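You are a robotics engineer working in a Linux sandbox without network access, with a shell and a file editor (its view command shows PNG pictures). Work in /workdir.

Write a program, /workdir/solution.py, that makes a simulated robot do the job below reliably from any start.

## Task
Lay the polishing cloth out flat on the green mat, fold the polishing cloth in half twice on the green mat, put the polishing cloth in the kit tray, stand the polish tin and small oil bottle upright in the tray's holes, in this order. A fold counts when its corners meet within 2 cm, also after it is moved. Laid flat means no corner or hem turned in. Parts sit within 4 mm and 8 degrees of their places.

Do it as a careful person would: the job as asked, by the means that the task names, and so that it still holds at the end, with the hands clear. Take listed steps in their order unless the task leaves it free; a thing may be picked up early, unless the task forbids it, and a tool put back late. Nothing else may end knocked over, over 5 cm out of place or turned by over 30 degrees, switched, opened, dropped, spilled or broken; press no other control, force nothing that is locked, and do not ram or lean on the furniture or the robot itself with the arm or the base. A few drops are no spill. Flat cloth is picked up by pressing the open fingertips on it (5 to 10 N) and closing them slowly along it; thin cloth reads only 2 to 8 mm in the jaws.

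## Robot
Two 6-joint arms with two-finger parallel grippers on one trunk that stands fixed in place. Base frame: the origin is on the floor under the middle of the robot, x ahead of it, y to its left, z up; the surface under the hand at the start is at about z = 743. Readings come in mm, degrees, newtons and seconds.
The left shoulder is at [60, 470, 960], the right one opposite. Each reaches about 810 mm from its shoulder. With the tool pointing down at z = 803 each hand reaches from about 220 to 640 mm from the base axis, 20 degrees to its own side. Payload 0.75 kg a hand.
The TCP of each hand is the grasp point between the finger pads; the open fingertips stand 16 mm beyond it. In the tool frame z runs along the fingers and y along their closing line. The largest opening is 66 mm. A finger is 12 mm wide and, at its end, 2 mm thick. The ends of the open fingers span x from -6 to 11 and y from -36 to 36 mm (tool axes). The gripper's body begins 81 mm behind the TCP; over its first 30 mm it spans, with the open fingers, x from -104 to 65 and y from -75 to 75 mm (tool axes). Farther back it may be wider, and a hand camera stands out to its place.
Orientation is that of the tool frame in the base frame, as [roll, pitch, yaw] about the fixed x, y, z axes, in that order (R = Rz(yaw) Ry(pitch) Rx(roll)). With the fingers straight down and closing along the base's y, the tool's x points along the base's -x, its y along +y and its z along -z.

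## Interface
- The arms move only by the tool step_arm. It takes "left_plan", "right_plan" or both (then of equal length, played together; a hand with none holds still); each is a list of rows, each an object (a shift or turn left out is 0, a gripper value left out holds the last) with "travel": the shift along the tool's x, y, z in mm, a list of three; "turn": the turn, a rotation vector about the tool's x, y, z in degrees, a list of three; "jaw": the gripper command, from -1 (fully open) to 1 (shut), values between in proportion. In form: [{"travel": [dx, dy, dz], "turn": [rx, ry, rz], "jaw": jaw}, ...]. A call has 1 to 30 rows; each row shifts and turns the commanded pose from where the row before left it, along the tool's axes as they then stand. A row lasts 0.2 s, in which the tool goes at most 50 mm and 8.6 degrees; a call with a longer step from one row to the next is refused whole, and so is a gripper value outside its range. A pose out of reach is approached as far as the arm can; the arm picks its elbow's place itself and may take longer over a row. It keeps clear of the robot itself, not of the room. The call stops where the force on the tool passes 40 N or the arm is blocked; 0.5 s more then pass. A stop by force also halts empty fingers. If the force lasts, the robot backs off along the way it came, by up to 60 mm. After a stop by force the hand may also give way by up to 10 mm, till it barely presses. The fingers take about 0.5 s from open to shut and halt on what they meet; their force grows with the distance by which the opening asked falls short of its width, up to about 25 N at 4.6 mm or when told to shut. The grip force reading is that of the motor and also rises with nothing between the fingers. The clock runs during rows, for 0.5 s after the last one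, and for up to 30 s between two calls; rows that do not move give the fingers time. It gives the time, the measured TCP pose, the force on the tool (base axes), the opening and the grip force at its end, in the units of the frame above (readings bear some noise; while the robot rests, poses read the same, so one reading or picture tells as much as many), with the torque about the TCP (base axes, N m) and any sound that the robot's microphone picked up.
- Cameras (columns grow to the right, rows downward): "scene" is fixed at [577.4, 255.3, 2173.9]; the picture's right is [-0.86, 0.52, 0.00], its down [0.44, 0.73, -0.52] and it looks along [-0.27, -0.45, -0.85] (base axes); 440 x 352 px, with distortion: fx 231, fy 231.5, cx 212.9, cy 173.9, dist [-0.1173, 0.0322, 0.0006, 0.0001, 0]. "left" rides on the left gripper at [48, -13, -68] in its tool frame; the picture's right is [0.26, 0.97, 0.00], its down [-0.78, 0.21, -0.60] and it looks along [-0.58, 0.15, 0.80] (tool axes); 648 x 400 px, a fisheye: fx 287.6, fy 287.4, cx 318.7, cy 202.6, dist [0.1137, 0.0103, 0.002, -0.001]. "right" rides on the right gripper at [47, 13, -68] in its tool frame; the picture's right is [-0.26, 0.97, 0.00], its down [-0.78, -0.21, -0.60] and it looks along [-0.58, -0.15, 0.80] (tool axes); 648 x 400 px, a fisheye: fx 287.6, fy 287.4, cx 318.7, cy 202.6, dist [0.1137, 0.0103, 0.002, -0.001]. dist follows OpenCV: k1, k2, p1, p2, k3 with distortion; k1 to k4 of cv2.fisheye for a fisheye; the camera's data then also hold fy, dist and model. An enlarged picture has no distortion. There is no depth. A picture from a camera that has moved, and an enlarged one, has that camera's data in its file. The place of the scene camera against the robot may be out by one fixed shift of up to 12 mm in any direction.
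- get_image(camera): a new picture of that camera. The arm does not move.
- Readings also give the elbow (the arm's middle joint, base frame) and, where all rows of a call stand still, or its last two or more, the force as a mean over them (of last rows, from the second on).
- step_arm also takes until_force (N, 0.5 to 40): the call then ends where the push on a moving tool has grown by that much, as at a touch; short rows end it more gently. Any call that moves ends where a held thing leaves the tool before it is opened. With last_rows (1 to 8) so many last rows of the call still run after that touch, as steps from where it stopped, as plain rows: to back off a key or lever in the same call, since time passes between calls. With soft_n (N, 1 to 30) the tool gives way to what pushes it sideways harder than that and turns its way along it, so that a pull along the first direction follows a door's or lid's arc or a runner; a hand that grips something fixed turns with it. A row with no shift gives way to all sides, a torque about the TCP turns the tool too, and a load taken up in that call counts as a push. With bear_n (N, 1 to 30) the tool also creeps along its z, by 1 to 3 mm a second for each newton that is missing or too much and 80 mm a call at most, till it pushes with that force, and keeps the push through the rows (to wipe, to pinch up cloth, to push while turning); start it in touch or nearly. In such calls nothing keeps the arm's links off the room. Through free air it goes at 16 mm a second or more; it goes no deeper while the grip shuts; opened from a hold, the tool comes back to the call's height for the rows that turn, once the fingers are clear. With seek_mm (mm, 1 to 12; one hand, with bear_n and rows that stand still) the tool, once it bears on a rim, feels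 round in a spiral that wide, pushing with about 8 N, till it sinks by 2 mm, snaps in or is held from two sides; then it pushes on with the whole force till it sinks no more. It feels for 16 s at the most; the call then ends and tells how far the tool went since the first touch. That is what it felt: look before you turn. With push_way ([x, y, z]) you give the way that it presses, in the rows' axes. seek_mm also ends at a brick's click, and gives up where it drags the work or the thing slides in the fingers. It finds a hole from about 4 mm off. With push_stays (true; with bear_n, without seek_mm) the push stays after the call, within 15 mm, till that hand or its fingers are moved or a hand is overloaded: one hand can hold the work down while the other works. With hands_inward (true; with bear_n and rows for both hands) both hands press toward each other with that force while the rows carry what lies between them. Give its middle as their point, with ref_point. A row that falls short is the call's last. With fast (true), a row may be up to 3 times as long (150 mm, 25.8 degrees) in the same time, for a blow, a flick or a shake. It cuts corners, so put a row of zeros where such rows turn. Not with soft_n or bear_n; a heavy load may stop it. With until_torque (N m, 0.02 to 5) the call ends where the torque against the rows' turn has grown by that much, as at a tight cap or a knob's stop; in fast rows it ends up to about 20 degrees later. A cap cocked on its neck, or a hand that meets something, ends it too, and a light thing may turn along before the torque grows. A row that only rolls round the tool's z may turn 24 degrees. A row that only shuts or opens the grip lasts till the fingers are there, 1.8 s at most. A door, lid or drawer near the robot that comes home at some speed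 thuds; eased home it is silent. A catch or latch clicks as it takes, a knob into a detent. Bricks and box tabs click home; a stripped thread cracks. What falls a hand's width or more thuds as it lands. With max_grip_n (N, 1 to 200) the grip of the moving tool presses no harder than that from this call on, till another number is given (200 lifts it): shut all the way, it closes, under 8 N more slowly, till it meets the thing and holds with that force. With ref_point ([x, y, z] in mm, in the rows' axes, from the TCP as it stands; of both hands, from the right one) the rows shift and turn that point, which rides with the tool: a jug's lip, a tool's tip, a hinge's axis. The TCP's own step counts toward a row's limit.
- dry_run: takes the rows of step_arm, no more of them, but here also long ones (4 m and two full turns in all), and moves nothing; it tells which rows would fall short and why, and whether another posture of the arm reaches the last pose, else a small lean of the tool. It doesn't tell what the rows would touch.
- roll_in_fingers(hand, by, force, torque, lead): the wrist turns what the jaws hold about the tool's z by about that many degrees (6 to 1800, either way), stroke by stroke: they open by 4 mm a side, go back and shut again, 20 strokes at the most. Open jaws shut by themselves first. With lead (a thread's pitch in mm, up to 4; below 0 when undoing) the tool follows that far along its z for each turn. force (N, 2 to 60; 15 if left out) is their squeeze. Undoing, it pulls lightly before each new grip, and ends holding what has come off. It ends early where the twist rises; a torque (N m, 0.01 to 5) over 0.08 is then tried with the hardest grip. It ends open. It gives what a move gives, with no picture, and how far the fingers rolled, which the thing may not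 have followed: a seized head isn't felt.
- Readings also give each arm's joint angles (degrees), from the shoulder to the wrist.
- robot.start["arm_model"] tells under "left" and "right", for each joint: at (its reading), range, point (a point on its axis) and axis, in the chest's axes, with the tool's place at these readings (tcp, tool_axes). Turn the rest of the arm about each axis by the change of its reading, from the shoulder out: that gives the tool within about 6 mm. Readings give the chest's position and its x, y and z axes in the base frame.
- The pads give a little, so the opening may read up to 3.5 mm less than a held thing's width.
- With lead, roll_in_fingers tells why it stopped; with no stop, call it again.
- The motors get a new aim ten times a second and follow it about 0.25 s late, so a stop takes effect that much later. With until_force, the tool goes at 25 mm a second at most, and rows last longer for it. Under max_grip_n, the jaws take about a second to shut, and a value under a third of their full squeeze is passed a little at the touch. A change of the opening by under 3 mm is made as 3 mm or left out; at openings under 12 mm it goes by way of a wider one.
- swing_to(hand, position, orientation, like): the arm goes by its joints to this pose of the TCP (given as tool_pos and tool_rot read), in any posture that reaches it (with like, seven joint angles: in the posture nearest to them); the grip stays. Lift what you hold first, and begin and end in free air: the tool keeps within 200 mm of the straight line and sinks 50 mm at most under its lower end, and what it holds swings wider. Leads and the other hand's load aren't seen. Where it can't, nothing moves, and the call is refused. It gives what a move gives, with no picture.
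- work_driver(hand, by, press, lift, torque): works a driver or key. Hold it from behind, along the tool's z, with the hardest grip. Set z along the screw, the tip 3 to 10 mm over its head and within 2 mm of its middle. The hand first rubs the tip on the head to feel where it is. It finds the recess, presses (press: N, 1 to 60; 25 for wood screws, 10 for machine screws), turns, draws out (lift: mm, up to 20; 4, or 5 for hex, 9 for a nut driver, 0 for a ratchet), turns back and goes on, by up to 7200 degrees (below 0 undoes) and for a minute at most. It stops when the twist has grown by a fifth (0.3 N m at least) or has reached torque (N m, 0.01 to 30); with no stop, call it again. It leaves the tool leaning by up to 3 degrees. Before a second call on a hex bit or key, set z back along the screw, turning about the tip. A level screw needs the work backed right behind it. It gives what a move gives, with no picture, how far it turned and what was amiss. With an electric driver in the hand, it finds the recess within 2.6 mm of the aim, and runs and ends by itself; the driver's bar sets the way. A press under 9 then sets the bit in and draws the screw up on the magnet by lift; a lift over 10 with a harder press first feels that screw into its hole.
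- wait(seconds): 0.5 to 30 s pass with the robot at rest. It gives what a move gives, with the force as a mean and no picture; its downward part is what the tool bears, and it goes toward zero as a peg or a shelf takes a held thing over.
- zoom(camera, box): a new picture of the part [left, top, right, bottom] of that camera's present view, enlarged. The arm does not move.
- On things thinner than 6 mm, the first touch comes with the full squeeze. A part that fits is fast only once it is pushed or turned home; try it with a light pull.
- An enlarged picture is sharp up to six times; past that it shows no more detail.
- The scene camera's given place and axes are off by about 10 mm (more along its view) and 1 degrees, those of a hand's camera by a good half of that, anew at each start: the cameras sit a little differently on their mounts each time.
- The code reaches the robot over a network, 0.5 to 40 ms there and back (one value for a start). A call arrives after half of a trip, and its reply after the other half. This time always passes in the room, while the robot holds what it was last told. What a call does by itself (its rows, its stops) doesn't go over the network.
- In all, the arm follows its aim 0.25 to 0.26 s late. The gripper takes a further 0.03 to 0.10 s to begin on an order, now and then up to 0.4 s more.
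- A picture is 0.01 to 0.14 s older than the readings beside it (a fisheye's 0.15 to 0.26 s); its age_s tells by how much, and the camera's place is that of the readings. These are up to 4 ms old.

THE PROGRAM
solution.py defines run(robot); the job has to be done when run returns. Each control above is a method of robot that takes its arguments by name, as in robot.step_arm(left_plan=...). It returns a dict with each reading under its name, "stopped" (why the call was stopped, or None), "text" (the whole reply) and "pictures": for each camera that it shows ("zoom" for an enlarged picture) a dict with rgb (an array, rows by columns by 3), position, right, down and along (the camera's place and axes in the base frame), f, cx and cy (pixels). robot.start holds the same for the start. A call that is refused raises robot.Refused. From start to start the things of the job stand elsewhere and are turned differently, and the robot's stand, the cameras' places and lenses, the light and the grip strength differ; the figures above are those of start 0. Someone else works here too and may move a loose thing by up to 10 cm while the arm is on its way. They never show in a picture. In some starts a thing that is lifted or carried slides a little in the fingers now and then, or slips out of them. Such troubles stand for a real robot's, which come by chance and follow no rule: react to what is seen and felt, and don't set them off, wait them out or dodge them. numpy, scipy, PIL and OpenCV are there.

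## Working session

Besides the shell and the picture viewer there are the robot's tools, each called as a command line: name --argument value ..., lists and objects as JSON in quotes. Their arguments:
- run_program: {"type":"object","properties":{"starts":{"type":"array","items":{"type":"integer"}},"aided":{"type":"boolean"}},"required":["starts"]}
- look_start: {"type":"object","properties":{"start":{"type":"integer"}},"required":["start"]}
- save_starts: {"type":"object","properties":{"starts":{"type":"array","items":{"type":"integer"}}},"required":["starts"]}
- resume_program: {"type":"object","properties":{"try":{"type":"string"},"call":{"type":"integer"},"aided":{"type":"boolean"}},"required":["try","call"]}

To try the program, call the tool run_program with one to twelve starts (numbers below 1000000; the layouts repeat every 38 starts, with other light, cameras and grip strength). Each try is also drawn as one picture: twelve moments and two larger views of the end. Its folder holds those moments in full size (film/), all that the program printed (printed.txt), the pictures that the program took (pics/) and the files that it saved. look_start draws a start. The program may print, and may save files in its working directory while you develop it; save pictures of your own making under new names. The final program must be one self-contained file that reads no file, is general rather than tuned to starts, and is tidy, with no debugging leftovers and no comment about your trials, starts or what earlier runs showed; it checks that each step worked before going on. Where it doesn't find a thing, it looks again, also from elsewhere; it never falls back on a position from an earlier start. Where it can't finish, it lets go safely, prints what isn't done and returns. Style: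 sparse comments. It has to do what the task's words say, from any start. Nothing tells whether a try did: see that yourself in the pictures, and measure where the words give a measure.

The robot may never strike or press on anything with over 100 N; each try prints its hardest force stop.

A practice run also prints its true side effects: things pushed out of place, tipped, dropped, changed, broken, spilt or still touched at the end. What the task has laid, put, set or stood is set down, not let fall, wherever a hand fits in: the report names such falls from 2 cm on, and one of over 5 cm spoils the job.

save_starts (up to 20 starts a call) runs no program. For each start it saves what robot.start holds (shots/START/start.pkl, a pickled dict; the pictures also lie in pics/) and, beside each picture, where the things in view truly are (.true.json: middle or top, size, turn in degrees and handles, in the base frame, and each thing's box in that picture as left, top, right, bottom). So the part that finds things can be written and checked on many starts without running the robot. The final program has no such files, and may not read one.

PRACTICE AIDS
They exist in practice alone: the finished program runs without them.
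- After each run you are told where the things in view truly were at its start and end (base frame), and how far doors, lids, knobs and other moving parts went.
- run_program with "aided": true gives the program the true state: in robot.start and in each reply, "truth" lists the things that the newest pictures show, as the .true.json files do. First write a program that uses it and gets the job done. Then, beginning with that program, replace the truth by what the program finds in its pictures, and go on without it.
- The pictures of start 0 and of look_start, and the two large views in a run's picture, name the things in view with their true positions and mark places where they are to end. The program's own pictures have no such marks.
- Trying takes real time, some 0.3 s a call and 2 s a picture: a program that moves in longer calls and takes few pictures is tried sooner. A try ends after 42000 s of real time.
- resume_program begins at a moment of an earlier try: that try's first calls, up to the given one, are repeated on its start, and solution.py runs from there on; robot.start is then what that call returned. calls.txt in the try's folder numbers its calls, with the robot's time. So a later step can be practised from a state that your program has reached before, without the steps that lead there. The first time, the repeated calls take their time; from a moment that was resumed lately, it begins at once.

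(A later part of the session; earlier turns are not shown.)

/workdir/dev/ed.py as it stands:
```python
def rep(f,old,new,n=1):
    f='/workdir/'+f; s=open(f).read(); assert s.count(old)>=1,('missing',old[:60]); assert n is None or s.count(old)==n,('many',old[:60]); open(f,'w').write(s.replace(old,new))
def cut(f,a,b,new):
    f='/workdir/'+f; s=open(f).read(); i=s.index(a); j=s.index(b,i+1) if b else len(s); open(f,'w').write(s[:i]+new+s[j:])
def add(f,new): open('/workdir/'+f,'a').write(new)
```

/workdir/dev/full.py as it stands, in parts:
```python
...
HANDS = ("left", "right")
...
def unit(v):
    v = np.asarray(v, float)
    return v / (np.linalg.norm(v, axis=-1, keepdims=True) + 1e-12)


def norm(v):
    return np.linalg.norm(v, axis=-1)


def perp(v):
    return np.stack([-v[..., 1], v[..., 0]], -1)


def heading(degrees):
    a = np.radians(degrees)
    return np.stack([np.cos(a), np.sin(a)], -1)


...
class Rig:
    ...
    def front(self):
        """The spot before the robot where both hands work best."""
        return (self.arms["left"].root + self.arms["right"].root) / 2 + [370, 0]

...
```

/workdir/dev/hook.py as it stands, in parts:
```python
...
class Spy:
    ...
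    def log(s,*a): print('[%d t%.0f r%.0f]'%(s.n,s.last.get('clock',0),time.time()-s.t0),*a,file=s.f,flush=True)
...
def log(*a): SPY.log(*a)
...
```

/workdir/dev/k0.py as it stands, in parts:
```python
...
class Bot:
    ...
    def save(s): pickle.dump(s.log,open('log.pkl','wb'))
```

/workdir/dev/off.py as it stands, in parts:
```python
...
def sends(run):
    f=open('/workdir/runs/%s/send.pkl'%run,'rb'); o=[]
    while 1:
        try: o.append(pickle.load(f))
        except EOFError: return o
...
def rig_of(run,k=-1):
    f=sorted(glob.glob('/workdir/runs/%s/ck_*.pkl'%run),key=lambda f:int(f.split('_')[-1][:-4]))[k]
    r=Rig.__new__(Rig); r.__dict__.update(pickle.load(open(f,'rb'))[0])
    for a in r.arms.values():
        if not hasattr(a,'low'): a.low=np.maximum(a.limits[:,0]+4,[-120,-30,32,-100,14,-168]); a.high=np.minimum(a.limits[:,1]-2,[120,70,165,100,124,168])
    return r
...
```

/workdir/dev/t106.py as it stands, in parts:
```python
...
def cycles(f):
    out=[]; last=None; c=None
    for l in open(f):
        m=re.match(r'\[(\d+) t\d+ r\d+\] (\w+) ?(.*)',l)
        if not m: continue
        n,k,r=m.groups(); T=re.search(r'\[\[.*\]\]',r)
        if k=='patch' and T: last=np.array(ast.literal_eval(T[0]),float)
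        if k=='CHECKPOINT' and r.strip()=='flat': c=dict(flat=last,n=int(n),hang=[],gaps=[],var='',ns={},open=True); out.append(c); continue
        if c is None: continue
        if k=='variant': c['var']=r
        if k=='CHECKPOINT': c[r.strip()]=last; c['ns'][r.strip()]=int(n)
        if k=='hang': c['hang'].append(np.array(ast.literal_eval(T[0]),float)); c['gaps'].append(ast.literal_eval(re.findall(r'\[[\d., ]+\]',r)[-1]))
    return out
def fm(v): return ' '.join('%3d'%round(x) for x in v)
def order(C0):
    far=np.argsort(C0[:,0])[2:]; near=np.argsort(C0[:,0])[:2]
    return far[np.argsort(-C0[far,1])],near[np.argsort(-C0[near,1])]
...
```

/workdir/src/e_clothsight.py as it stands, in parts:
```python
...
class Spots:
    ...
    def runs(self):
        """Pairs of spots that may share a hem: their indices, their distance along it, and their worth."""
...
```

run_program --starts '[56,41,42,64,63,45,39,52,70,66]' --aided true

```text
start 56: the program ran to its end; ended at 1594 s after 1007 calls; force stops 0; side effects: none; picture: runs/117_start56/film.png
truly, at the start (base frame, mm): polishing cloth middle [522.0, -119.0, 756.0], its own corners [[451.0, -15.0, 744.0], [534.0, -125.0, 744.0], [637.0, -224.0, 744.0], [450.0, -128.0, 744.0]], 28% lying open; green mat top [543.0, -69.0, 743.0], turned -90.0 degrees; kit tray top [464.0, -454.0, 745.0], turned -90.0 degrees; polish tin middle [521.0, 280.0, 754.0], turned -161.0 degrees; small oil bottle middle [559.0, 209.0, 777.0], turned 171.0 degrees; four-slot shelf middle [533.0, 630.0, 746.0], turned -90.0 degrees; three-slot shelf middle [623.0, 630.0, 746.0], turned -90.0 degrees
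truly, at the end (base frame, mm): polishing cloth middle [486.0, 5.0, 747.0], its own corners [[625.0, 178.0, 744.0], [649.0, -142.0, 744.0], [339.0, -164.0, 747.0], [374.0, 118.0, 757.0]], 90% lying open; green mat top [543.0, -69.0, 743.0], turned -90.0 degrees; kit tray top [464.0, -454.0, 745.0], turned -90.0 degrees; polish tin middle [521.0, 280.0, 754.0], turned -161.0 degrees; small oil bottle middle [559.0, 209.0, 777.0], turned 171.0 degrees; kit tray middle [503.0, -454.0, 755.0], turned -90.0 degrees; four-slot shelf middle [533.0, 630.0, 746.0], turned -90.0 degrees
Trying again: the fingers did not take the cloth

start 41: the program ran to its end; ended at 1933 s after 1161 calls; force stops 0; side effects: none; picture: runs/117_start41/film.png
truly, at the start (base frame, mm): polishing cloth middle [380.0, 110.0, 761.0], its own corners [[317.0, 189.0, 744.0], [388.0, 115.0, 744.0], [488.0, 10.0, 744.0], [319.0, 130.0, 748.0]], 21% lying open; green mat top [443.0, 131.0, 743.0], turned -90.0 degrees; kit tray top [364.0, -254.0, 745.0], turned -90.0 degrees; polish tin middle [497.0, 422.0, 754.0], turned 90.0 degrees; small oil bottle middle [262.0, 423.0, 777.0], turned -114.0 degrees; kit tray middle [403.0, -254.0, 755.0], turned -90.0 degrees
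truly, at the end (base frame, mm): polishing cloth middle [394.0, 65.0, 745.0], its own corners [[241.0, 202.0, 744.0], [553.0, 212.0, 745.0], [543.0, -109.0, 744.0], [244.0, -68.0, 753.0]], 92% lying open; green mat top [443.0, 131.0, 743.0], turned -90.0 degrees; kit tray top [364.0, -254.0, 745.0], turned -90.0 degrees; polish tin middle [497.0, 422.0, 754.0], turned 90.0 degrees; small oil bottle middle [262.0, 423.0, 777.0], turned -114.0 degrees; kit tray middle [403.0, -254.0, 755.0], turned -90.0 degrees; teal dowel middle [352.0, -599.0, 783.0], turned -90.0 degrees; teal dowel middle [390.0, -599.0, 783.0], turned -90.0 degrees; teal dowel middle [428.0, -599.0, 783.0], turned -90.0 degrees; teal dowel middle [466.0, -599.0, 783.0], turned -90.0 degrees; dowel holder middle [428.0, -599.0, 751.0], turned -90.0 degrees; teal dowel middle [504.0, -599.0, 783.0], turned -90.0 degrees
Trying again: an arm was stopped on its way
Trying again: an arm was stopped on its way
Trying again: an arm was stopped on its way
Trying again: an arm was stopped on its way
Trying again: no clear way for the arms
Trying again: no clear way for the arms

start 42: the program ran to its end; ended at 1634 s after 1018 calls; force stops 0; side effects: none; picture: runs/117_start42/film.png
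truly, at the start (base frame, mm): polishing cloth middle [576.0, -12.0, 758.0], its own corners [[541.0, 92.0, 748.0], [565.0, -12.0, 744.0], [678.0, -125.0, 745.0], [504.0, 33.0, 744.0]], 26% lying open; green mat top [493.0, -19.0, 743.0], turned -90.0 degrees; kit tray top [414.0, -404.0, 745.0], turned -90.0 degrees; polish tin middle [419.0, 273.0, 754.0], turned 114.0 degrees; small oil bottle middle [293.0, 301.0, 777.0], turned 128.0 degrees; kit tray middle [453.0, -404.0, 755.0], turned -90.0 degrees
truly, at the end (base frame, mm): polishing cloth middle [408.0, -403.0, 751.0], its own corners [[494.0, -335.0, 747.0], [472.0, -315.0, 757.0], [490.0, -321.0, 752.0], [489.0, -347.0, 751.0]], 26% lying open; green mat top [493.0, -19.0, 743.0], turned -90.0 degrees; kit tray top [414.0, -404.0, 745.0], turned -90.0 degrees; polish tin middle [419.0, 273.0, 754.0], turned 114.0 degrees; kit tray middle [453.0, -404.0, 755.0], turned -90.0 degrees; teal dowel middle [402.0, -749.0, 783.0], turned -90.0 degrees; teal dowel middle [440.0, -749.0, 783.0], turned -90.0 degrees; teal dowel middle [478.0, -749.0, 783.0], turned -90.0 degrees

start 64: the program ran to its end; ended at 1747 s after 1093 calls; force stops 0; side effects: none; picture: runs/117_start64/film.png
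truly, at the start (base frame, mm): polishing cloth middle [347.0, 136.0, 759.0], its own corners [[265.0, 191.0, 744.0], [343.0, 139.0, 744.0], [487.0, 90.0, 744.0], [275.0, 114.0, 744.0]], 27% lying open; green mat top [393.0, 131.0, 743.0], turned -90.0 degrees; kit tray top [314.0, -254.0, 745.0], turned -90.0 degrees; polish tin middle [280.0, 436.0, 754.0], turned 155.0 degrees; small oil bottle middle [506.0, 416.0, 777.0], turned 86.0 degrees; kit tray middle [353.0, -254.0, 755.0], turned -90.0 degrees
truly, at the end (base frame, mm): polishing cloth middle [437.0, 39.0, 749.0], its own corners [[531.0, 91.0, 744.0], [545.0, 70.0, 751.0], [534.0, 88.0, 747.0], [526.0, 93.0, 744.0]], 26% lying open; green mat top [393.0, 131.0, 743.0], turned -90.0 degrees; kit tray top [314.0, -254.0, 745.0], turned -90.0 degrees; small oil bottle middle [506.0, 416.0, 777.0], turned 86.0 degrees; kit tray middle [353.0, -254.0, 755.0], turned -90.0 degrees; teal dowel middle [340.0, -599.0, 783.0], turned -90.0 degrees; teal dowel middle [378.0, -599.0, 783.0], turned -90.0 degrees; teal dowel middle [302.0, -599.0, 783.0], turned -90.0 degrees; teal dowel middle [416.0, -599.0, 783.0], turned -90.0 degrees; teal dowel middle [454.0, -599.0, 783.0], turned -90.0 degrees; dowel holder middle [378.0, -599.0, 751.0], turned -90.0 degrees

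start 63: the program ran to its end; ended at 1718 s after 1056 calls; force stops 0; side effects: none; picture: runs/117_start63/film.png
truly, at the start (base frame, mm): polishing cloth middle [459.0, 85.0, 756.0], its own corners [[372.0, 138.0, 744.0], [453.0, 63.0, 744.0], [587.0, 58.0, 749.0], [372.0, 68.0, 744.0]], 25% lying open; green mat top [493.0, 81.0, 743.0], turned -90.0 degrees; kit tray top [414.0, -304.0, 745.0], turned -90.0 degrees; polish tin middle [329.0, 388.0, 754.0], turned 165.0 degrees; small oil bottle middle [512.0, 371.0, 777.0], turned 117.0 degrees; kit tray middle [453.0, -304.0, 755.0], turned -90.0 degrees
truly, at the end (base frame, mm): polishing cloth middle [486.0, 79.0, 752.0], its own corners [[531.0, 120.0, 745.0], [510.0, 103.0, 744.0], [467.0, 91.0, 744.0], [520.0, 175.0, 744.0]], 25% lying open; green mat top [493.0, 81.0, 743.0], turned -90.0 degrees; kit tray top [414.0, -304.0, 745.0], turned -90.0 degrees; polish tin middle [329.0, 388.0, 754.0], turned 165.0 degrees; small oil bottle middle [512.0, 371.0, 777.0], turned 117.0 degrees; kit tray middle [453.0, -304.0, 755.0], turned -90.0 degrees; teal dowel middle [402.0, -649.0, 783.0], turned -90.0 degrees; teal dowel middle [440.0, -649.0, 783.0], turned -90.0 degrees; teal dowel middle [478.0, -649.0, 783.0], turned -90.0 degrees; teal dowel middle [516.0, -649.0, 783.0], turned -90.0 degrees; dowel holder middle [478.0, -649.0, 751.0], turned -90.0 degrees; teal dowel middle [554.0, -649.0, 783.0], turned -90.0 degrees
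Trying again: an arm was stopped on its way

start 45: the program ran to its end; ended at 2147 s after 1317 calls; force stops 0; side effects: none; picture: runs/117_start45/film.png
truly, at the start (base frame, mm): polishing cloth middle [419.0, -140.0, 759.0], its own corners [[383.0, -40.0, 744.0], [418.0, -135.0, 744.0], [520.0, -235.0, 744.0], [349.0, -121.0, 744.0]], 27% lying open; green mat top [393.0, -69.0, 743.0], turned -90.0 degrees; kit tray top [314.0, -454.0, 745.0], turned -90.0 degrees; polish tin middle [251.0, 242.0, 754.0], turned 137.0 degrees; small oil bottle middle [504.0, 246.0, 777.0], turned 69.0 degrees; kit tray middle [353.0, -454.0, 755.0], turned -90.0 degrees
truly, at the end (base frame, mm): polishing cloth middle [317.0, -458.0, 750.0], its own corners [[393.0, -375.0, 759.0], [396.0, -380.0, 747.0], [394.0, -382.0, 746.0], [397.0, -391.0, 746.0]], 25% lying open; green mat top [393.0, -69.0, 743.0], turned -90.0 degrees; kit tray top [314.0, -454.0, 745.0], turned -90.0 degrees; polish tin middle [251.0, 242.0, 754.0], turned 137.0 degrees; small oil bottle middle [504.0, 246.0, 777.0], turned 69.0 degrees; kit tray middle [353.0, -454.0, 755.0], turned -90.0 degrees; four-slot shelf middle [383.0, 630.0, 746.0], turned -90.0 degrees; sample fob middle [554.0, 569.0, 760.0], turned -90.0 degrees; three-slot shelf middle [473.0, 630.0, 746.0], turned -90.0 degrees; yellow sample disc middle [602.0, 581.0, 773.0], turned -90.0 degrees; red sample disc middle [602.0, 639.0, 773.0], turned -90.0 degrees; sample holder middle [578.0, 640.0, 748.0], turned -90.0 degrees

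start 39: the program ran to its end; ended at 1626 s after 1049 calls; force stops 0; side effects: none; picture: runs/117_start39/film.png
truly, at the start (base frame, mm): polishing cloth middle [370.0, 15.0, 760.0], its own corners [[332.0, 120.0, 744.0], [368.0, 17.0, 744.0], [432.0, -127.0, 744.0], [307.0, 67.0, 744.0]], 27% lying open; green mat top [393.0, 81.0, 743.0], turned -90.0 degrees; kit tray top [314.0, -304.0, 745.0], turned -90.0 degrees; polish tin middle [351.0, 391.0, 754.0], turned -119.0 degrees; small oil bottle middle [595.0, 386.0, 777.0], turned -56.0 degrees; kit tray middle [353.0, -304.0, 755.0], turned -90.0 degrees
truly, at the end (base frame, mm): polishing cloth middle [428.0, 34.0, 746.0], its own corners [[507.0, -128.0, 744.0], [471.0, -108.0, 744.0], [506.0, 194.0, 744.0], [509.0, 197.0, 749.0]], 49% lying open; green mat top [393.0, 81.0, 743.0], turned -90.0 degrees; kit tray top [314.0, -304.0, 745.0], turned -90.0 degrees; polish tin middle [351.0, 391.0, 754.0], turned -119.0 degrees; small oil bottle middle [595.0, 386.0, 777.0], turned -56.0 degrees; kit tray middle [353.0, -304.0, 755.0], turned -90.0 degrees; teal dowel middle [340.0, -649.0, 783.0], turned -90.0 degrees; teal dowel middle [378.0, -649.0, 783.0], turned -90.0 degrees; teal dowel middle [302.0, -649.0, 783.0], turned -90.0 degrees; teal dowel middle [416.0, -649.0, 783.0], turned -90.0 degrees; teal dowel middle [454.0, -649.0, 783.0], turned -90.0 degrees; dowel holder middle [378.0, -649.0, 751.0], turned -90.0 degrees

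start 52: the program ran to its end; ended at 1551 s after 982 calls; force stops 0; side effects: none; picture: runs/117_start52/film.png
truly, at the start (base frame, mm): polishing cloth middle [422.0, -79.0, 758.0], its own corners [[332.0, -19.0, 744.0], [397.0, -102.0, 744.0], [575.0, -129.0, 744.0], [355.0, -93.0, 744.0]], 25% lying open; green mat top [393.0, -19.0, 743.0], turned -90.0 degrees; kit tray top [314.0, -404.0, 745.0], turned -90.0 degrees; polish tin middle [271.0, 295.0, 754.0], turned -60.0 degrees; small oil bottle middle [562.0, 282.0, 777.0], turned 4.0 degrees; kit tray middle [353.0, -404.0, 755.0], turned -90.0 degrees
truly, at the end (base frame, mm): polishing cloth middle [422.0, -17.0, 745.0], its own corners [[582.0, 141.0, 744.0], [572.0, -144.0, 766.0], [257.0, -174.0, 747.0], [269.0, 133.0, 744.0]], 96% lying open; green mat top [393.0, -19.0, 743.0], turned -90.0 degrees; kit tray top [314.0, -404.0, 745.0], turned -90.0 degrees; polish tin middle [271.0, 295.0, 754.0], turned -60.0 degrees; small oil bottle middle [562.0, 282.0, 777.0], turned 4.0 degrees; kit tray middle [353.0, -404.0, 755.0], turned -90.0 degrees; four-slot shelf middle [383.0, 680.0, 746.0], turned -90.0 degrees; three-slot shelf middle [473.0, 680.0, 746.0], turned -90.0 degrees; teal dowel middle [340.0, -749.0, 783.0], turned -90.0 degrees; teal dowel middle [378.0, -749.0, 783.0], turned -90.0 degrees; teal dowel middle [302.0, -749.0, 783.0], turned -90.0 degrees; teal dowel middle [416.0, -749.0, 783.0], turned -90.0 degrees; teal dowel middle [454.0, -749.0, 783.0], turned -90.0 degrees
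Trying again: the cloth slipped, or an arm was stopped
Trying again: the fingers did not take the cloth

start 70: the program ran to its end; ended at 1399 s after 905 calls; force stops 0; side effects: none; picture: runs/117_start70/film.png
truly, at the start (base frame, mm): polishing cloth middle [403.0, -99.0, 760.0], its own corners [[343.0, -1.0, 744.0], [404.0, -106.0, 744.0], [512.0, -203.0, 744.0], [332.0, -82.0, 746.0]], 25% lying open; green mat top [443.0, -69.0, 743.0], turned -90.0 degrees; kit tray top [364.0, -454.0, 745.0], turned -90.0 degrees; polish tin middle [337.0, 232.0, 754.0], turned 9.0 degrees; small oil bottle middle [486.0, 226.0, 777.0], turned -149.0 degrees; kit tray middle [403.0, -454.0, 755.0], turned -90.0 degrees
truly, at the end (base frame, mm): polishing cloth middle [402.0, -29.0, 745.0], its own corners [[253.0, 144.0, 745.0], [565.0, 111.0, 744.0], [552.0, -206.0, 746.0], [240.0, -166.0, 763.0]], 99% lying open; green mat top [443.0, -69.0, 743.0], turned -90.0 degrees; kit tray top [364.0, -454.0, 745.0], turned -90.0 degrees; polish tin middle [337.0, 232.0, 754.0], turned 9.0 degrees; small oil bottle middle [486.0, 226.0, 777.0], turned -149.0 degrees; kit tray middle [403.0, -454.0, 755.0], turned -90.0 degrees; four-slot shelf middle [433.0, 630.0, 746.0], turned -90.0 degrees; three-slot shelf middle [523.0, 630.0, 746.0], turned -90.0 degrees; sample fob middle [604.0, 570.0, 760.0], turned -90.0 degrees; sample fob middle [604.0, 617.0, 760.0], turned -90.0 degrees; yellow sample disc middle [652.0, 581.0, 773.0], turned -90.0 degrees

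start 66: the program ran to its end; ended at 1826 s after 1143 calls; force stops 0; side effects: none; picture: runs/117_start66/film.png
truly, at the start (base frame, mm): polishing cloth middle [496.0, -29.0, 759.0], its own corners [[412.0, 34.0, 744.0], [478.0, -44.0, 744.0], [646.0, -106.0, 744.0], [428.0, -52.0, 744.0]], 27% lying open; green mat top [443.0, -19.0, 743.0], turned -90.0 degrees; kit tray top [364.0, -404.0, 745.0], turned -90.0 degrees; polish tin middle [374.0, 289.0, 754.0], turned -87.0 degrees; small oil bottle middle [513.0, 261.0, 777.0], turned 16.0 degrees; kit tray middle [403.0, -404.0, 755.0], turned -90.0 degrees
truly, at the end (base frame, mm): polishing cloth middle [364.0, -407.0, 750.0], its own corners [[444.0, -324.0, 754.0], [436.0, -332.0, 768.0], [432.0, -325.0, 746.0], [431.0, -328.0, 748.0]], 26% lying open; green mat top [443.0, -19.0, 743.0], turned -90.0 degrees; kit tray top [364.0, -404.0, 745.0], turned -90.0 degrees; polish tin middle [374.0, 289.0, 754.0], turned -87.0 degrees; small oil bottle middle [513.0, 261.0, 777.0], turned 16.0 degrees; kit tray middle [403.0, -404.0, 755.0], turned -90.0 degrees; four-slot shelf middle [433.0, 680.0, 746.0], turned -90.0 degrees; teal dowel middle [352.0, -749.0, 783.0], turned -90.0 degrees; sample fob middle [604.0, 619.0, 760.0], turned -90.0 degrees; teal dowel middle [390.0, -749.0, 783.0], turned -90.0 degrees; three-slot shelf middle [523.0, 680.0, 746.0], turned -90.0 degrees; teal dowel middle [428.0, -749.0, 783.0], turned -90.0 degrees; teal dowel middle [466.0, -749.0, 783.0], turned -90.0 degrees
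```

```bash
cd /workdir/dev; python - <<'E'
from ed import *
rep('dev/t106.py',"        if k=='variant'","        if k[:3]=='at_' or k=='lengths': c[k]=np.array(ast.literal_eval(r))\n        if k=='variant'")
E
cat > t127.py <<'E'
from t106 import *
def rows(runs):
  for f in sorted(sum([glob.glob('/workdir/runs/%s*/log.txt'%p) for p in runs.split(',')],[])):
    run=f.split('/')[-2]; cs=cycles(f)
    if not cs: continue
    m=1 if rig_of(run).front[1]>0 else -1
    for j,c in enumerate(cs):
        A,B=order(c['flat']); i=int(m>0); yield run,j,m,[A[i],B[i],B[1-i],A[1-i]],c
if __name__=='__main__':
  for run,j,m,L,c in rows(sys.argv[1]):
        s='%s %s %4d m%+d'%(c['var'][1:],run[9:],c['n'],m)
        if 'strip' in c:
            C=c['strip'][L]; u=unit((C[2]-C[1])[:2]); d=C[[0,3]]-C[[1,2]]; s+=' |w'+fm(-m*d[:,:2]@perp(u))+' t'+fm(-d[:,:2]@u)+' z'+fm(C[[0,3],2])+('<'+fm(c['at_raw'][L][[0,3],2]) if 'at_raw' in c else ' '*8)
        if 'at_tent' in c: C=c['at_tent'][L][:,:2]; s+='|'+fm([(C[0]-C[1])@u,(C[2]-C[3])@u,c['lengths'][0]-c['lengths'][3]])
        for k in('at_down','packet'):
          if k in c:
            D=c[k][L]; E=D[:,:2]-D[:,:2].mean(0); s+=' |'+fm(E@heading(20*m))
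        if 'packet' in c: s+=' :'+fm(E@heading(20*m+90)*-m)+' :'+fm(D[:,2])+' M%3.0f'%norm(D[:,None]-D).max()
        if 'packed' in c: D=c['packed'][L]; s+=' |'+fm(D[:,1]-D[:,1].mean())+' T%3.0f'%norm(D[:,None]-D).max()
        print(s)
E
python t127.py 117; grep -H "FAILURE\|Traceback" ../runs/117*/log.txt | cut -c8-120
```

```text
pIhk 39  206 m-1 |w  3  -2 t  1   4 z  3   3<  3   3| -1   7 -10 |  3 -16 -15  28 |  2 -17 -15  30 :117 -11 -47 -58 :  1   1   1  30 M179
pIHK 39  410 m-1 |w  0  10 t  7   8 z  4   2<  6   2| -6  13  13 |-80  79  85 -83 |-81  79  85 -83 : 30 -28 -18  16 :  1  -2  -2   4 M172
pIhK 39  628 m-1 |w 15  -1 t -8  -3 z 11  19        
pIHK 39  737 m-1 |w -9  22 t 17  22 z  3  12        
PiHk 39  866 m-1 |w 16  10 t -5  -6 z  4   3        
pihk 39 1019 m-1 |w  3  38 t  3 -16 z  6   1        
pIhK 41  134 m-1 |w  1   1 t  4   6 z  3   5<  3   8
PIhK 41  317 m-1 |w -7   0 t  6   5 z  5  10<  6  11
pIhK 41  432 m-1 |w  0   1 t  0  -1 z  3  11<  3  16
PIHk 41  539 m-1 |w  3   4 t  1   2 z  3   8<  6  11
PIhK 42  175 m+1 |w  2   0 t -1  -5 z  2   7<  2   9|  9  -5  -6 |-12  12  -2   2 |-11  12  -3   2 :  4 -10   2   4 :  2   1   8  10 M 27 | -9  13  -5   1 T 25
PIHK 42  572 m+1 |w  2   2 t -2  -1 z  8   5<  9   6|  2  -2  -6 |-30 -30  28  32 |-28 -28  27  28 : 87  93 -89 -91 :  8   1   1   5 M192
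Pihk 42  905 m+1 |w  2   1 t  4   2 z  3   2        | -2   1   2 | -9  10   1  -2 | -8   9   2  -2 :  6 -13   2   4 :  1  11   4   3 M 28 | -6  14   8 -18 T 37
pIHk 45  138 m+1 |w  0  16 t  4   4 z  2   1        
PIHK 45  234 m+1 |w  7  13 t  8   8 z  2   2        
PiHk 45  370 m+1 |w  1  -2 t -3  -2 z  7  13        | 12  -1  -7 | -9  19  -4  -5 | -9  19  -4  -5 :  5 -17   6   6 :  1   2   2  16 M 36
pIHk 45  569 m+1 |w  5  12 t  8   9 z  9   1        |  0  37  16 |  6 -59  52   1 | 10 -61  49   1 :-28 119 -144  53 : 39   3   1  25 M284
pihk 45  775 m+1 |w  2   2 t  0   5 z 14  11        |  1  11  -4 | -9  -3  12   0 | -9  -2  12  -1 :  6  -1  -5   0 :  1   2   7  16 M 24 | -7   0  16 -10 T 28
pIHk 45 1210 m+1 |w  1   1 t -6   1 z 14  12< 13  13|  7   1  -4 |-11   4   4   3 |-12   4   4   3 : -1  -2   0   3 :  1   1   2  16 M 22 | -9   0   2   7 T 21
pIHK 52  220 m+1 |w 15   0 t  0   3 z  3   9        | 12   4  -4 |-12   4   3   6 |-12   4   3   6 : 28 -19   5 -15 :  3   2   1  12 M 49
Pihk 52  394 m+1 |w -2   3 t  7   9 z 12   8        | -4  10   4 |-12  15   3  -6 |-11  14   3  -6 :-63 -39  54  47 :  1   1   1   6 M118
pIhK 56  231 m+1 |w  7   1 t  4   5 z  5   1< 12   1|  0  14  17 | -4   3   9  -8 | -4   4   8  -8 :  5  -5  -5   5 :  3   1   3   4 M 18 | -2   6  10 -15 T 27
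PiHK 56  478 m+1 |w 14  -1 t-11  -2 z  6  12        
pIHK 56  589 m+1 |w  2  10 t 10  10 z  3   1<  4   1| -6  10  -4 |-25 -22  25  22 |-25 -23  25  22 : 18   7 -19  -5 :  2   1   4   1 M 62
PiHk 63  209 m-1 |w 12   2 t  0  -1 z  1   6        |  7   0  -5 |-16  -4   8  12 |-16  -4   8  12 :  7  -1  -9   3 :  1   1   2   1 M 29 | 67 -46 -18  -2 T113
PIhK 63  548 m-1 |w -2   2 t -7  -3 z 17   5< 21   6
PIHK 63  682 m-1 |w  2   1 t -2  -2 z  5   8<  6   8|  9  -2   1 |  3   9  -6  -6 |  3   9  -6  -6 : 24  24 -12 -36 :  5   1   8   1 M 62
pIHk 63  975 m-1 |w  1   9 t  6  10 z  5   1<  6   2| -4  12  -1 |-26  10  24  -7 |-27   9  23  -6 :-43 -17   6  54 :  1   1   2   1 M 99
pihK 64  263 m-1 |w  0   5 t  0   0 z  3   6        |  0   7  -3 | -9  -5  14  -1 |-10  -4  14   0 :  5   4 -13   4 :  2   4   2   8 M 30 | -5   1  14  -9 T 35
Pihk 64  498 m-1 |w  5   1 t -4  -2 z  1   5        |  3  -2  -4 |-10   5   6  -2 |-10   6   6  -2 :  7  -4  -7   4 :  4   1   3   6 M 21 | -7   6   7  -7 T 24
PIhK 64  807 m-1 |w  3   4 t -2  -2 z  1   1<  1   1|  3   0  -4 | 15 -11   0  -4 | 14 -10   0  -4 :-41  23  13   5 :  1   1   2   6 M 69
Pihk 64 1031 m-1 |w -2   2 t  2   5 z  8   2        | -1   5  -2 |-10  -5  15   0 |-10  -5  16  -1 :  4   4 -11   2 :  1   1   8   4 M 31
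PIhk 66  289 m+1 |w  1   0 t  1   6 z  2  11<  2  12| -2   7  -7 | -6  -4  13  -3 | -7  -4  13  -2 :  3   2  -6   0 :  1   3   2  16 M 21 | -3  -1  11  -7 T 22
PIHK 66  567 m+1 |w  2   2 t  0   1 z  6  10<  7  11|  1   4  -9 |-28 -16  22  22 |-28 -16  22  22 : 17  12 -19 -10 :  1   1   1  11 M 61
PIhk 66  816 m+1 |w  2  -2 t -3  -2 z  6   6<  6  10| 14  -1 -19 | -5  -8   5   8 | -5  -8   5   8 : 18  16 -24 -10 :  6   1   1  21 M 44
PIhK 66 1043 m+1 |w  3  -6 t  4   7 z  5  17<  6  18| -2  12  11 | -3   3   9  -8 | -4   3   9  -8 :  0  -6   5   1 :  1   1   9  23 M 26 |  2  -1   3  -5 T 23
piHK 70  126 m+1 |w  1   2 t -1  -1 z  5   4        |  6  -2   2 |-15 -11  13  13 |-15 -11  13  13 : -1 -12   5   7 :  1   2   2   5 M 31
piHk 70  335 m+1 |w  0   4 t  2   8 z  3  14        | -2   8  -3 | -4   3   7  -6 | -4   4   7  -6 :  1 -11   1  10 :  1   2   5  17 M 28 | -2   6   5 -10 T 30
/117_start41/log.txt:[1159 t1929 r4356] FAILURE the polishing cloth could not be laid flat
/117_start52/log.txt:[981 t1547 r3699] FAILURE the polishing cloth could not be laid flat
/117_start56/log.txt:[1006 t1590 r3947] FAILURE the polishing cloth could not be laid flat
/117_start70/log.txt:[904 t1395 r3550] FAILURE the polishing cloth could not be laid flat
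```

```bash
cd /workdir/dev; cat > t128.py <<'E'
from t127 import *
R=[]; last=None
for run,j,m,L,c in rows(sys.argv[1]):
    if 'strip' not in c or len(c['hang'])<2 or c['var'][:1]!='A': continue
    if run!=last: S=sends(run); last=run
    F=c['flat']; A,B=order(F); C=c['strip']
    for i,h in enumerate(HANDS):
        s=[s for s in S if c['n']<s['n']<c['ns']['strip'] and 'scoop' in s['by'] and s['h']==h]; k=len(s)//4; s=s[-4:]
        u=unit((F[A[i]]-F[B[i]])[:2]); mid=(F[A[i]]+F[B[i]])[:2]/2; r=[np.hypot(H[:,0],H[:,2]) for H in c['hang'][:2]]
        R.append([int(run[:3]),int(run[9:]),c['n'],j,i,k,(s[0]['P'][:2,3]-mid)@u,(s[1]['P'][:2,3]-mid)@u,abs((s[0]['P'][:2,3]-mid)@perp(u)),norm(F[A[i]]-F[B[i]]),c['gaps'][0][i],r[0][A[i]]-r[0][B[i]],r[1][A[i]]-r[1][B[i]],(C[A[i]]-C[B[i]])[0],r[0][A[i]]+r[0][B[i]]])
R=np.array(R); np.save('/tmp/R.npy',R); N='run s n j i k off0 off1 dep len gap h1 h2 strip sum'.split()
for a in range(6,15): print(N[a],'%.1f sd %.1f'%(R[:,a].mean(),R[:,a].std()),'corr h1 %.2f'%np.corrcoef(R[:,a],R[:,11])[0,1])
print(np.sort(R[:,11]).round().astype(int))
print(N)
for r in R[(np.abs(R[:,13])>8)|(np.abs(R[:,11])>8)]: print(fm(r[:10]),r[10],fm(r[11:]))
for j in range(4): print(j,(R[:,3]==j).sum(),(np.abs(R[R[:,3]==j,13])>8).mean())
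E
python t128.py 109,114,116,117
```

```text
off0 0.4 sd 1.8 corr h1 -0.40
off1 0.7 sd 1.8 corr h1 -0.34
dep 15.9 sd 2.0 corr h1 0.08
len 322.9 sd 3.2 corr h1 0.07
gap 2.0 sd 0.1 corr h1 -0.11
h1 0.6 sd 5.3 corr h1 1.00
h2 -4.5 sd 5.0 corr h1 0.93
strip 3.3 sd 7.6 corr h1 0.63
sum 300.8 sd 6.4 corr h1 -0.43
[-13 -13  -9  -9  -8  -7  -7  -7  -6  -6  -6  -5  -5  -5  -4  -4  -4  -4  -4  -4  -4  -4  -4  -4  -4  -4  -4  -4  -3  -3  -3  -3  -3  -3  -3  -3  -3  -3  -3  -3  -3  -3  -3  -2  -2  -2  -2
  -2  -2  -2  -2  -2  -2  -2  -2  -2  -2  -2  -2  -2  -2  -2  -2  -1  -1  -1  -1  -1  -1  -1  -1  -1  -1  -1  -1  -1  -1  -1  -1  -1  -1  -1  -1  -1  -1  -1  -1  -1   0   0   0   0   0   0
   0   0   0   0   0   0   0   0   0   0   0   0   0   0   0   0   1   1   1   1   1   1   1   1   1   1   1   1   1   1   1   1   1   2   2   2   2   2   2   2   2   2   2   2   2   2   3
   3   3   3   3   4   4   4   4   4   5   5   5   5   5   5   6   6   7   8   9   9   9  10  10  11  11  11  11  12  12  12  13  14  14  15  15  16  16  17]
['run', 's', 'n', 'j', 'i', 'k', 'off0', 'off1', 'dep', 'len', 'gap', 'h1', 'h2', 'strip', 'sum']
109   1 367   1   0   1   0   0  14 321 2.2  -9 -10  -7 289
109  20 739   2   1   1  -2  -2  18 319 2.3   1  -3  24 293
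109   6 295   0   0   1   0   1  15 325 2.3  11   6  10 285
114  11 584   1   0   1   0  -1  15 322 1.9  10   5  10 287
114  13 389   1   0   1   1   1  14 320 2.0  -9  -8 -10 289
114  19 716   1   0   1  -2  -2  14 318 2.0  -1  -4  32 281
114  19 716   1   1   1   1   0  17 324 2.0   0  -5  44 302
114   3 231   0   0   1   0   0  14 323 2.0  14  12  11 288
114   3 531   1   1   1   1   1  17 325 2.2  -3  -5  19 302
114   5 598   2   1   1   0  -1  17 322 2.0  12   4  15 286
114   8 133   0   1   1  -3  -1  16 327 2.2   7   8  10 293
114   8 629   2   1   1   0  -1  19 320 1.9  13   6  43 292
116   5 214   0   1   1  -4  -2  17 324 1.8   0 -11  -9 298
116   7 123   0   0   1  -2   1  13 326 1.9   9  12  21 293
116   8 296   0   1   1  -3  -1  15 327 1.9  16   8  16 291
117  39 410   1   1   1   2   1  18 323 2.1  10   3  10 288
117  39 628   2   0   1   0   0  18 321 2.1  14   7  15 290
117  39 737   3   0   1   2   2  15 318 2.1 -13 -12  -8 286
117  39 737   3   1   1  -1   0  11 325 2.1  16  11  23 297
117  39 866   4   0   1  -1   0  18 324 2.1  17   7  16 291
117  39 866   4   1   1  -1   2  18 323 1.8   8   6  10 290
117  39 1019   5   1   1  -3  -3  16 322 2.0  11   3  36 284
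117  41 317   1   0   1   2   4  16 313 2.2 -13  -9  -7 287
117  45 138   0   0   1  -3  -1  16 325 1.9   9   0  16 290
117  45 234   1   0   1   3   2  16 318 1.9  15   6  13 287
117  45 569   3   0   1   2   1  20 323 2.2  11   7  12 292
117  52 220   0   1   1  -3   0  15 327 1.8   9   1  15 289
117  56 478   1   1   1   2   4  17 325 2.2  11   5  14 287
117  56 589   2   0   1  -4  -2  16 322 2.2  12   6  10 284
117  63 209   0   0   1  -3  -1  15 326 1.5  12   5  12 290
117  63 975   3   1   1   2   2  16 311 2.2  15   7  10 281
0 68 0.1323529411764706
1 48 0.16666666666666666
2 36 0.1388888888888889
3 20 0.15
```

```bash
cd /workdir; wc -l src/*.py dev/hook.py dev/e38.py; cat build.sh exp.sh
```

```text
   152 src/a_geometry.py
   185 src/b_arm.py
   172 src/c_view.py
   357 src/d_rig.py
   219 src/e_clothsight.py
   482 src/f_cloth.py
   107 src/g_kitsight.py
   178 src/h_kit.py
   163 dev/hook.py
    39 dev/e38.py
  2054 total
#!/bin/bash
# joins the parts into dev/full.py
cd /workdir
python3 - <<'P'
import glob
open('dev/full.py','w').write('\n\n'.join(open(f).read() for f in sorted(glob.glob('src/*.py'))))
P
python3 -m py_compile dev/full.py
#!/bin/bash
# exp.sh file: solution.py = parts + hooks + experiment
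cd /workdir; ./build.sh && cat dev/full.py dev/hook.py $1 > solution.py && python3 -m py_compile solution.py
```

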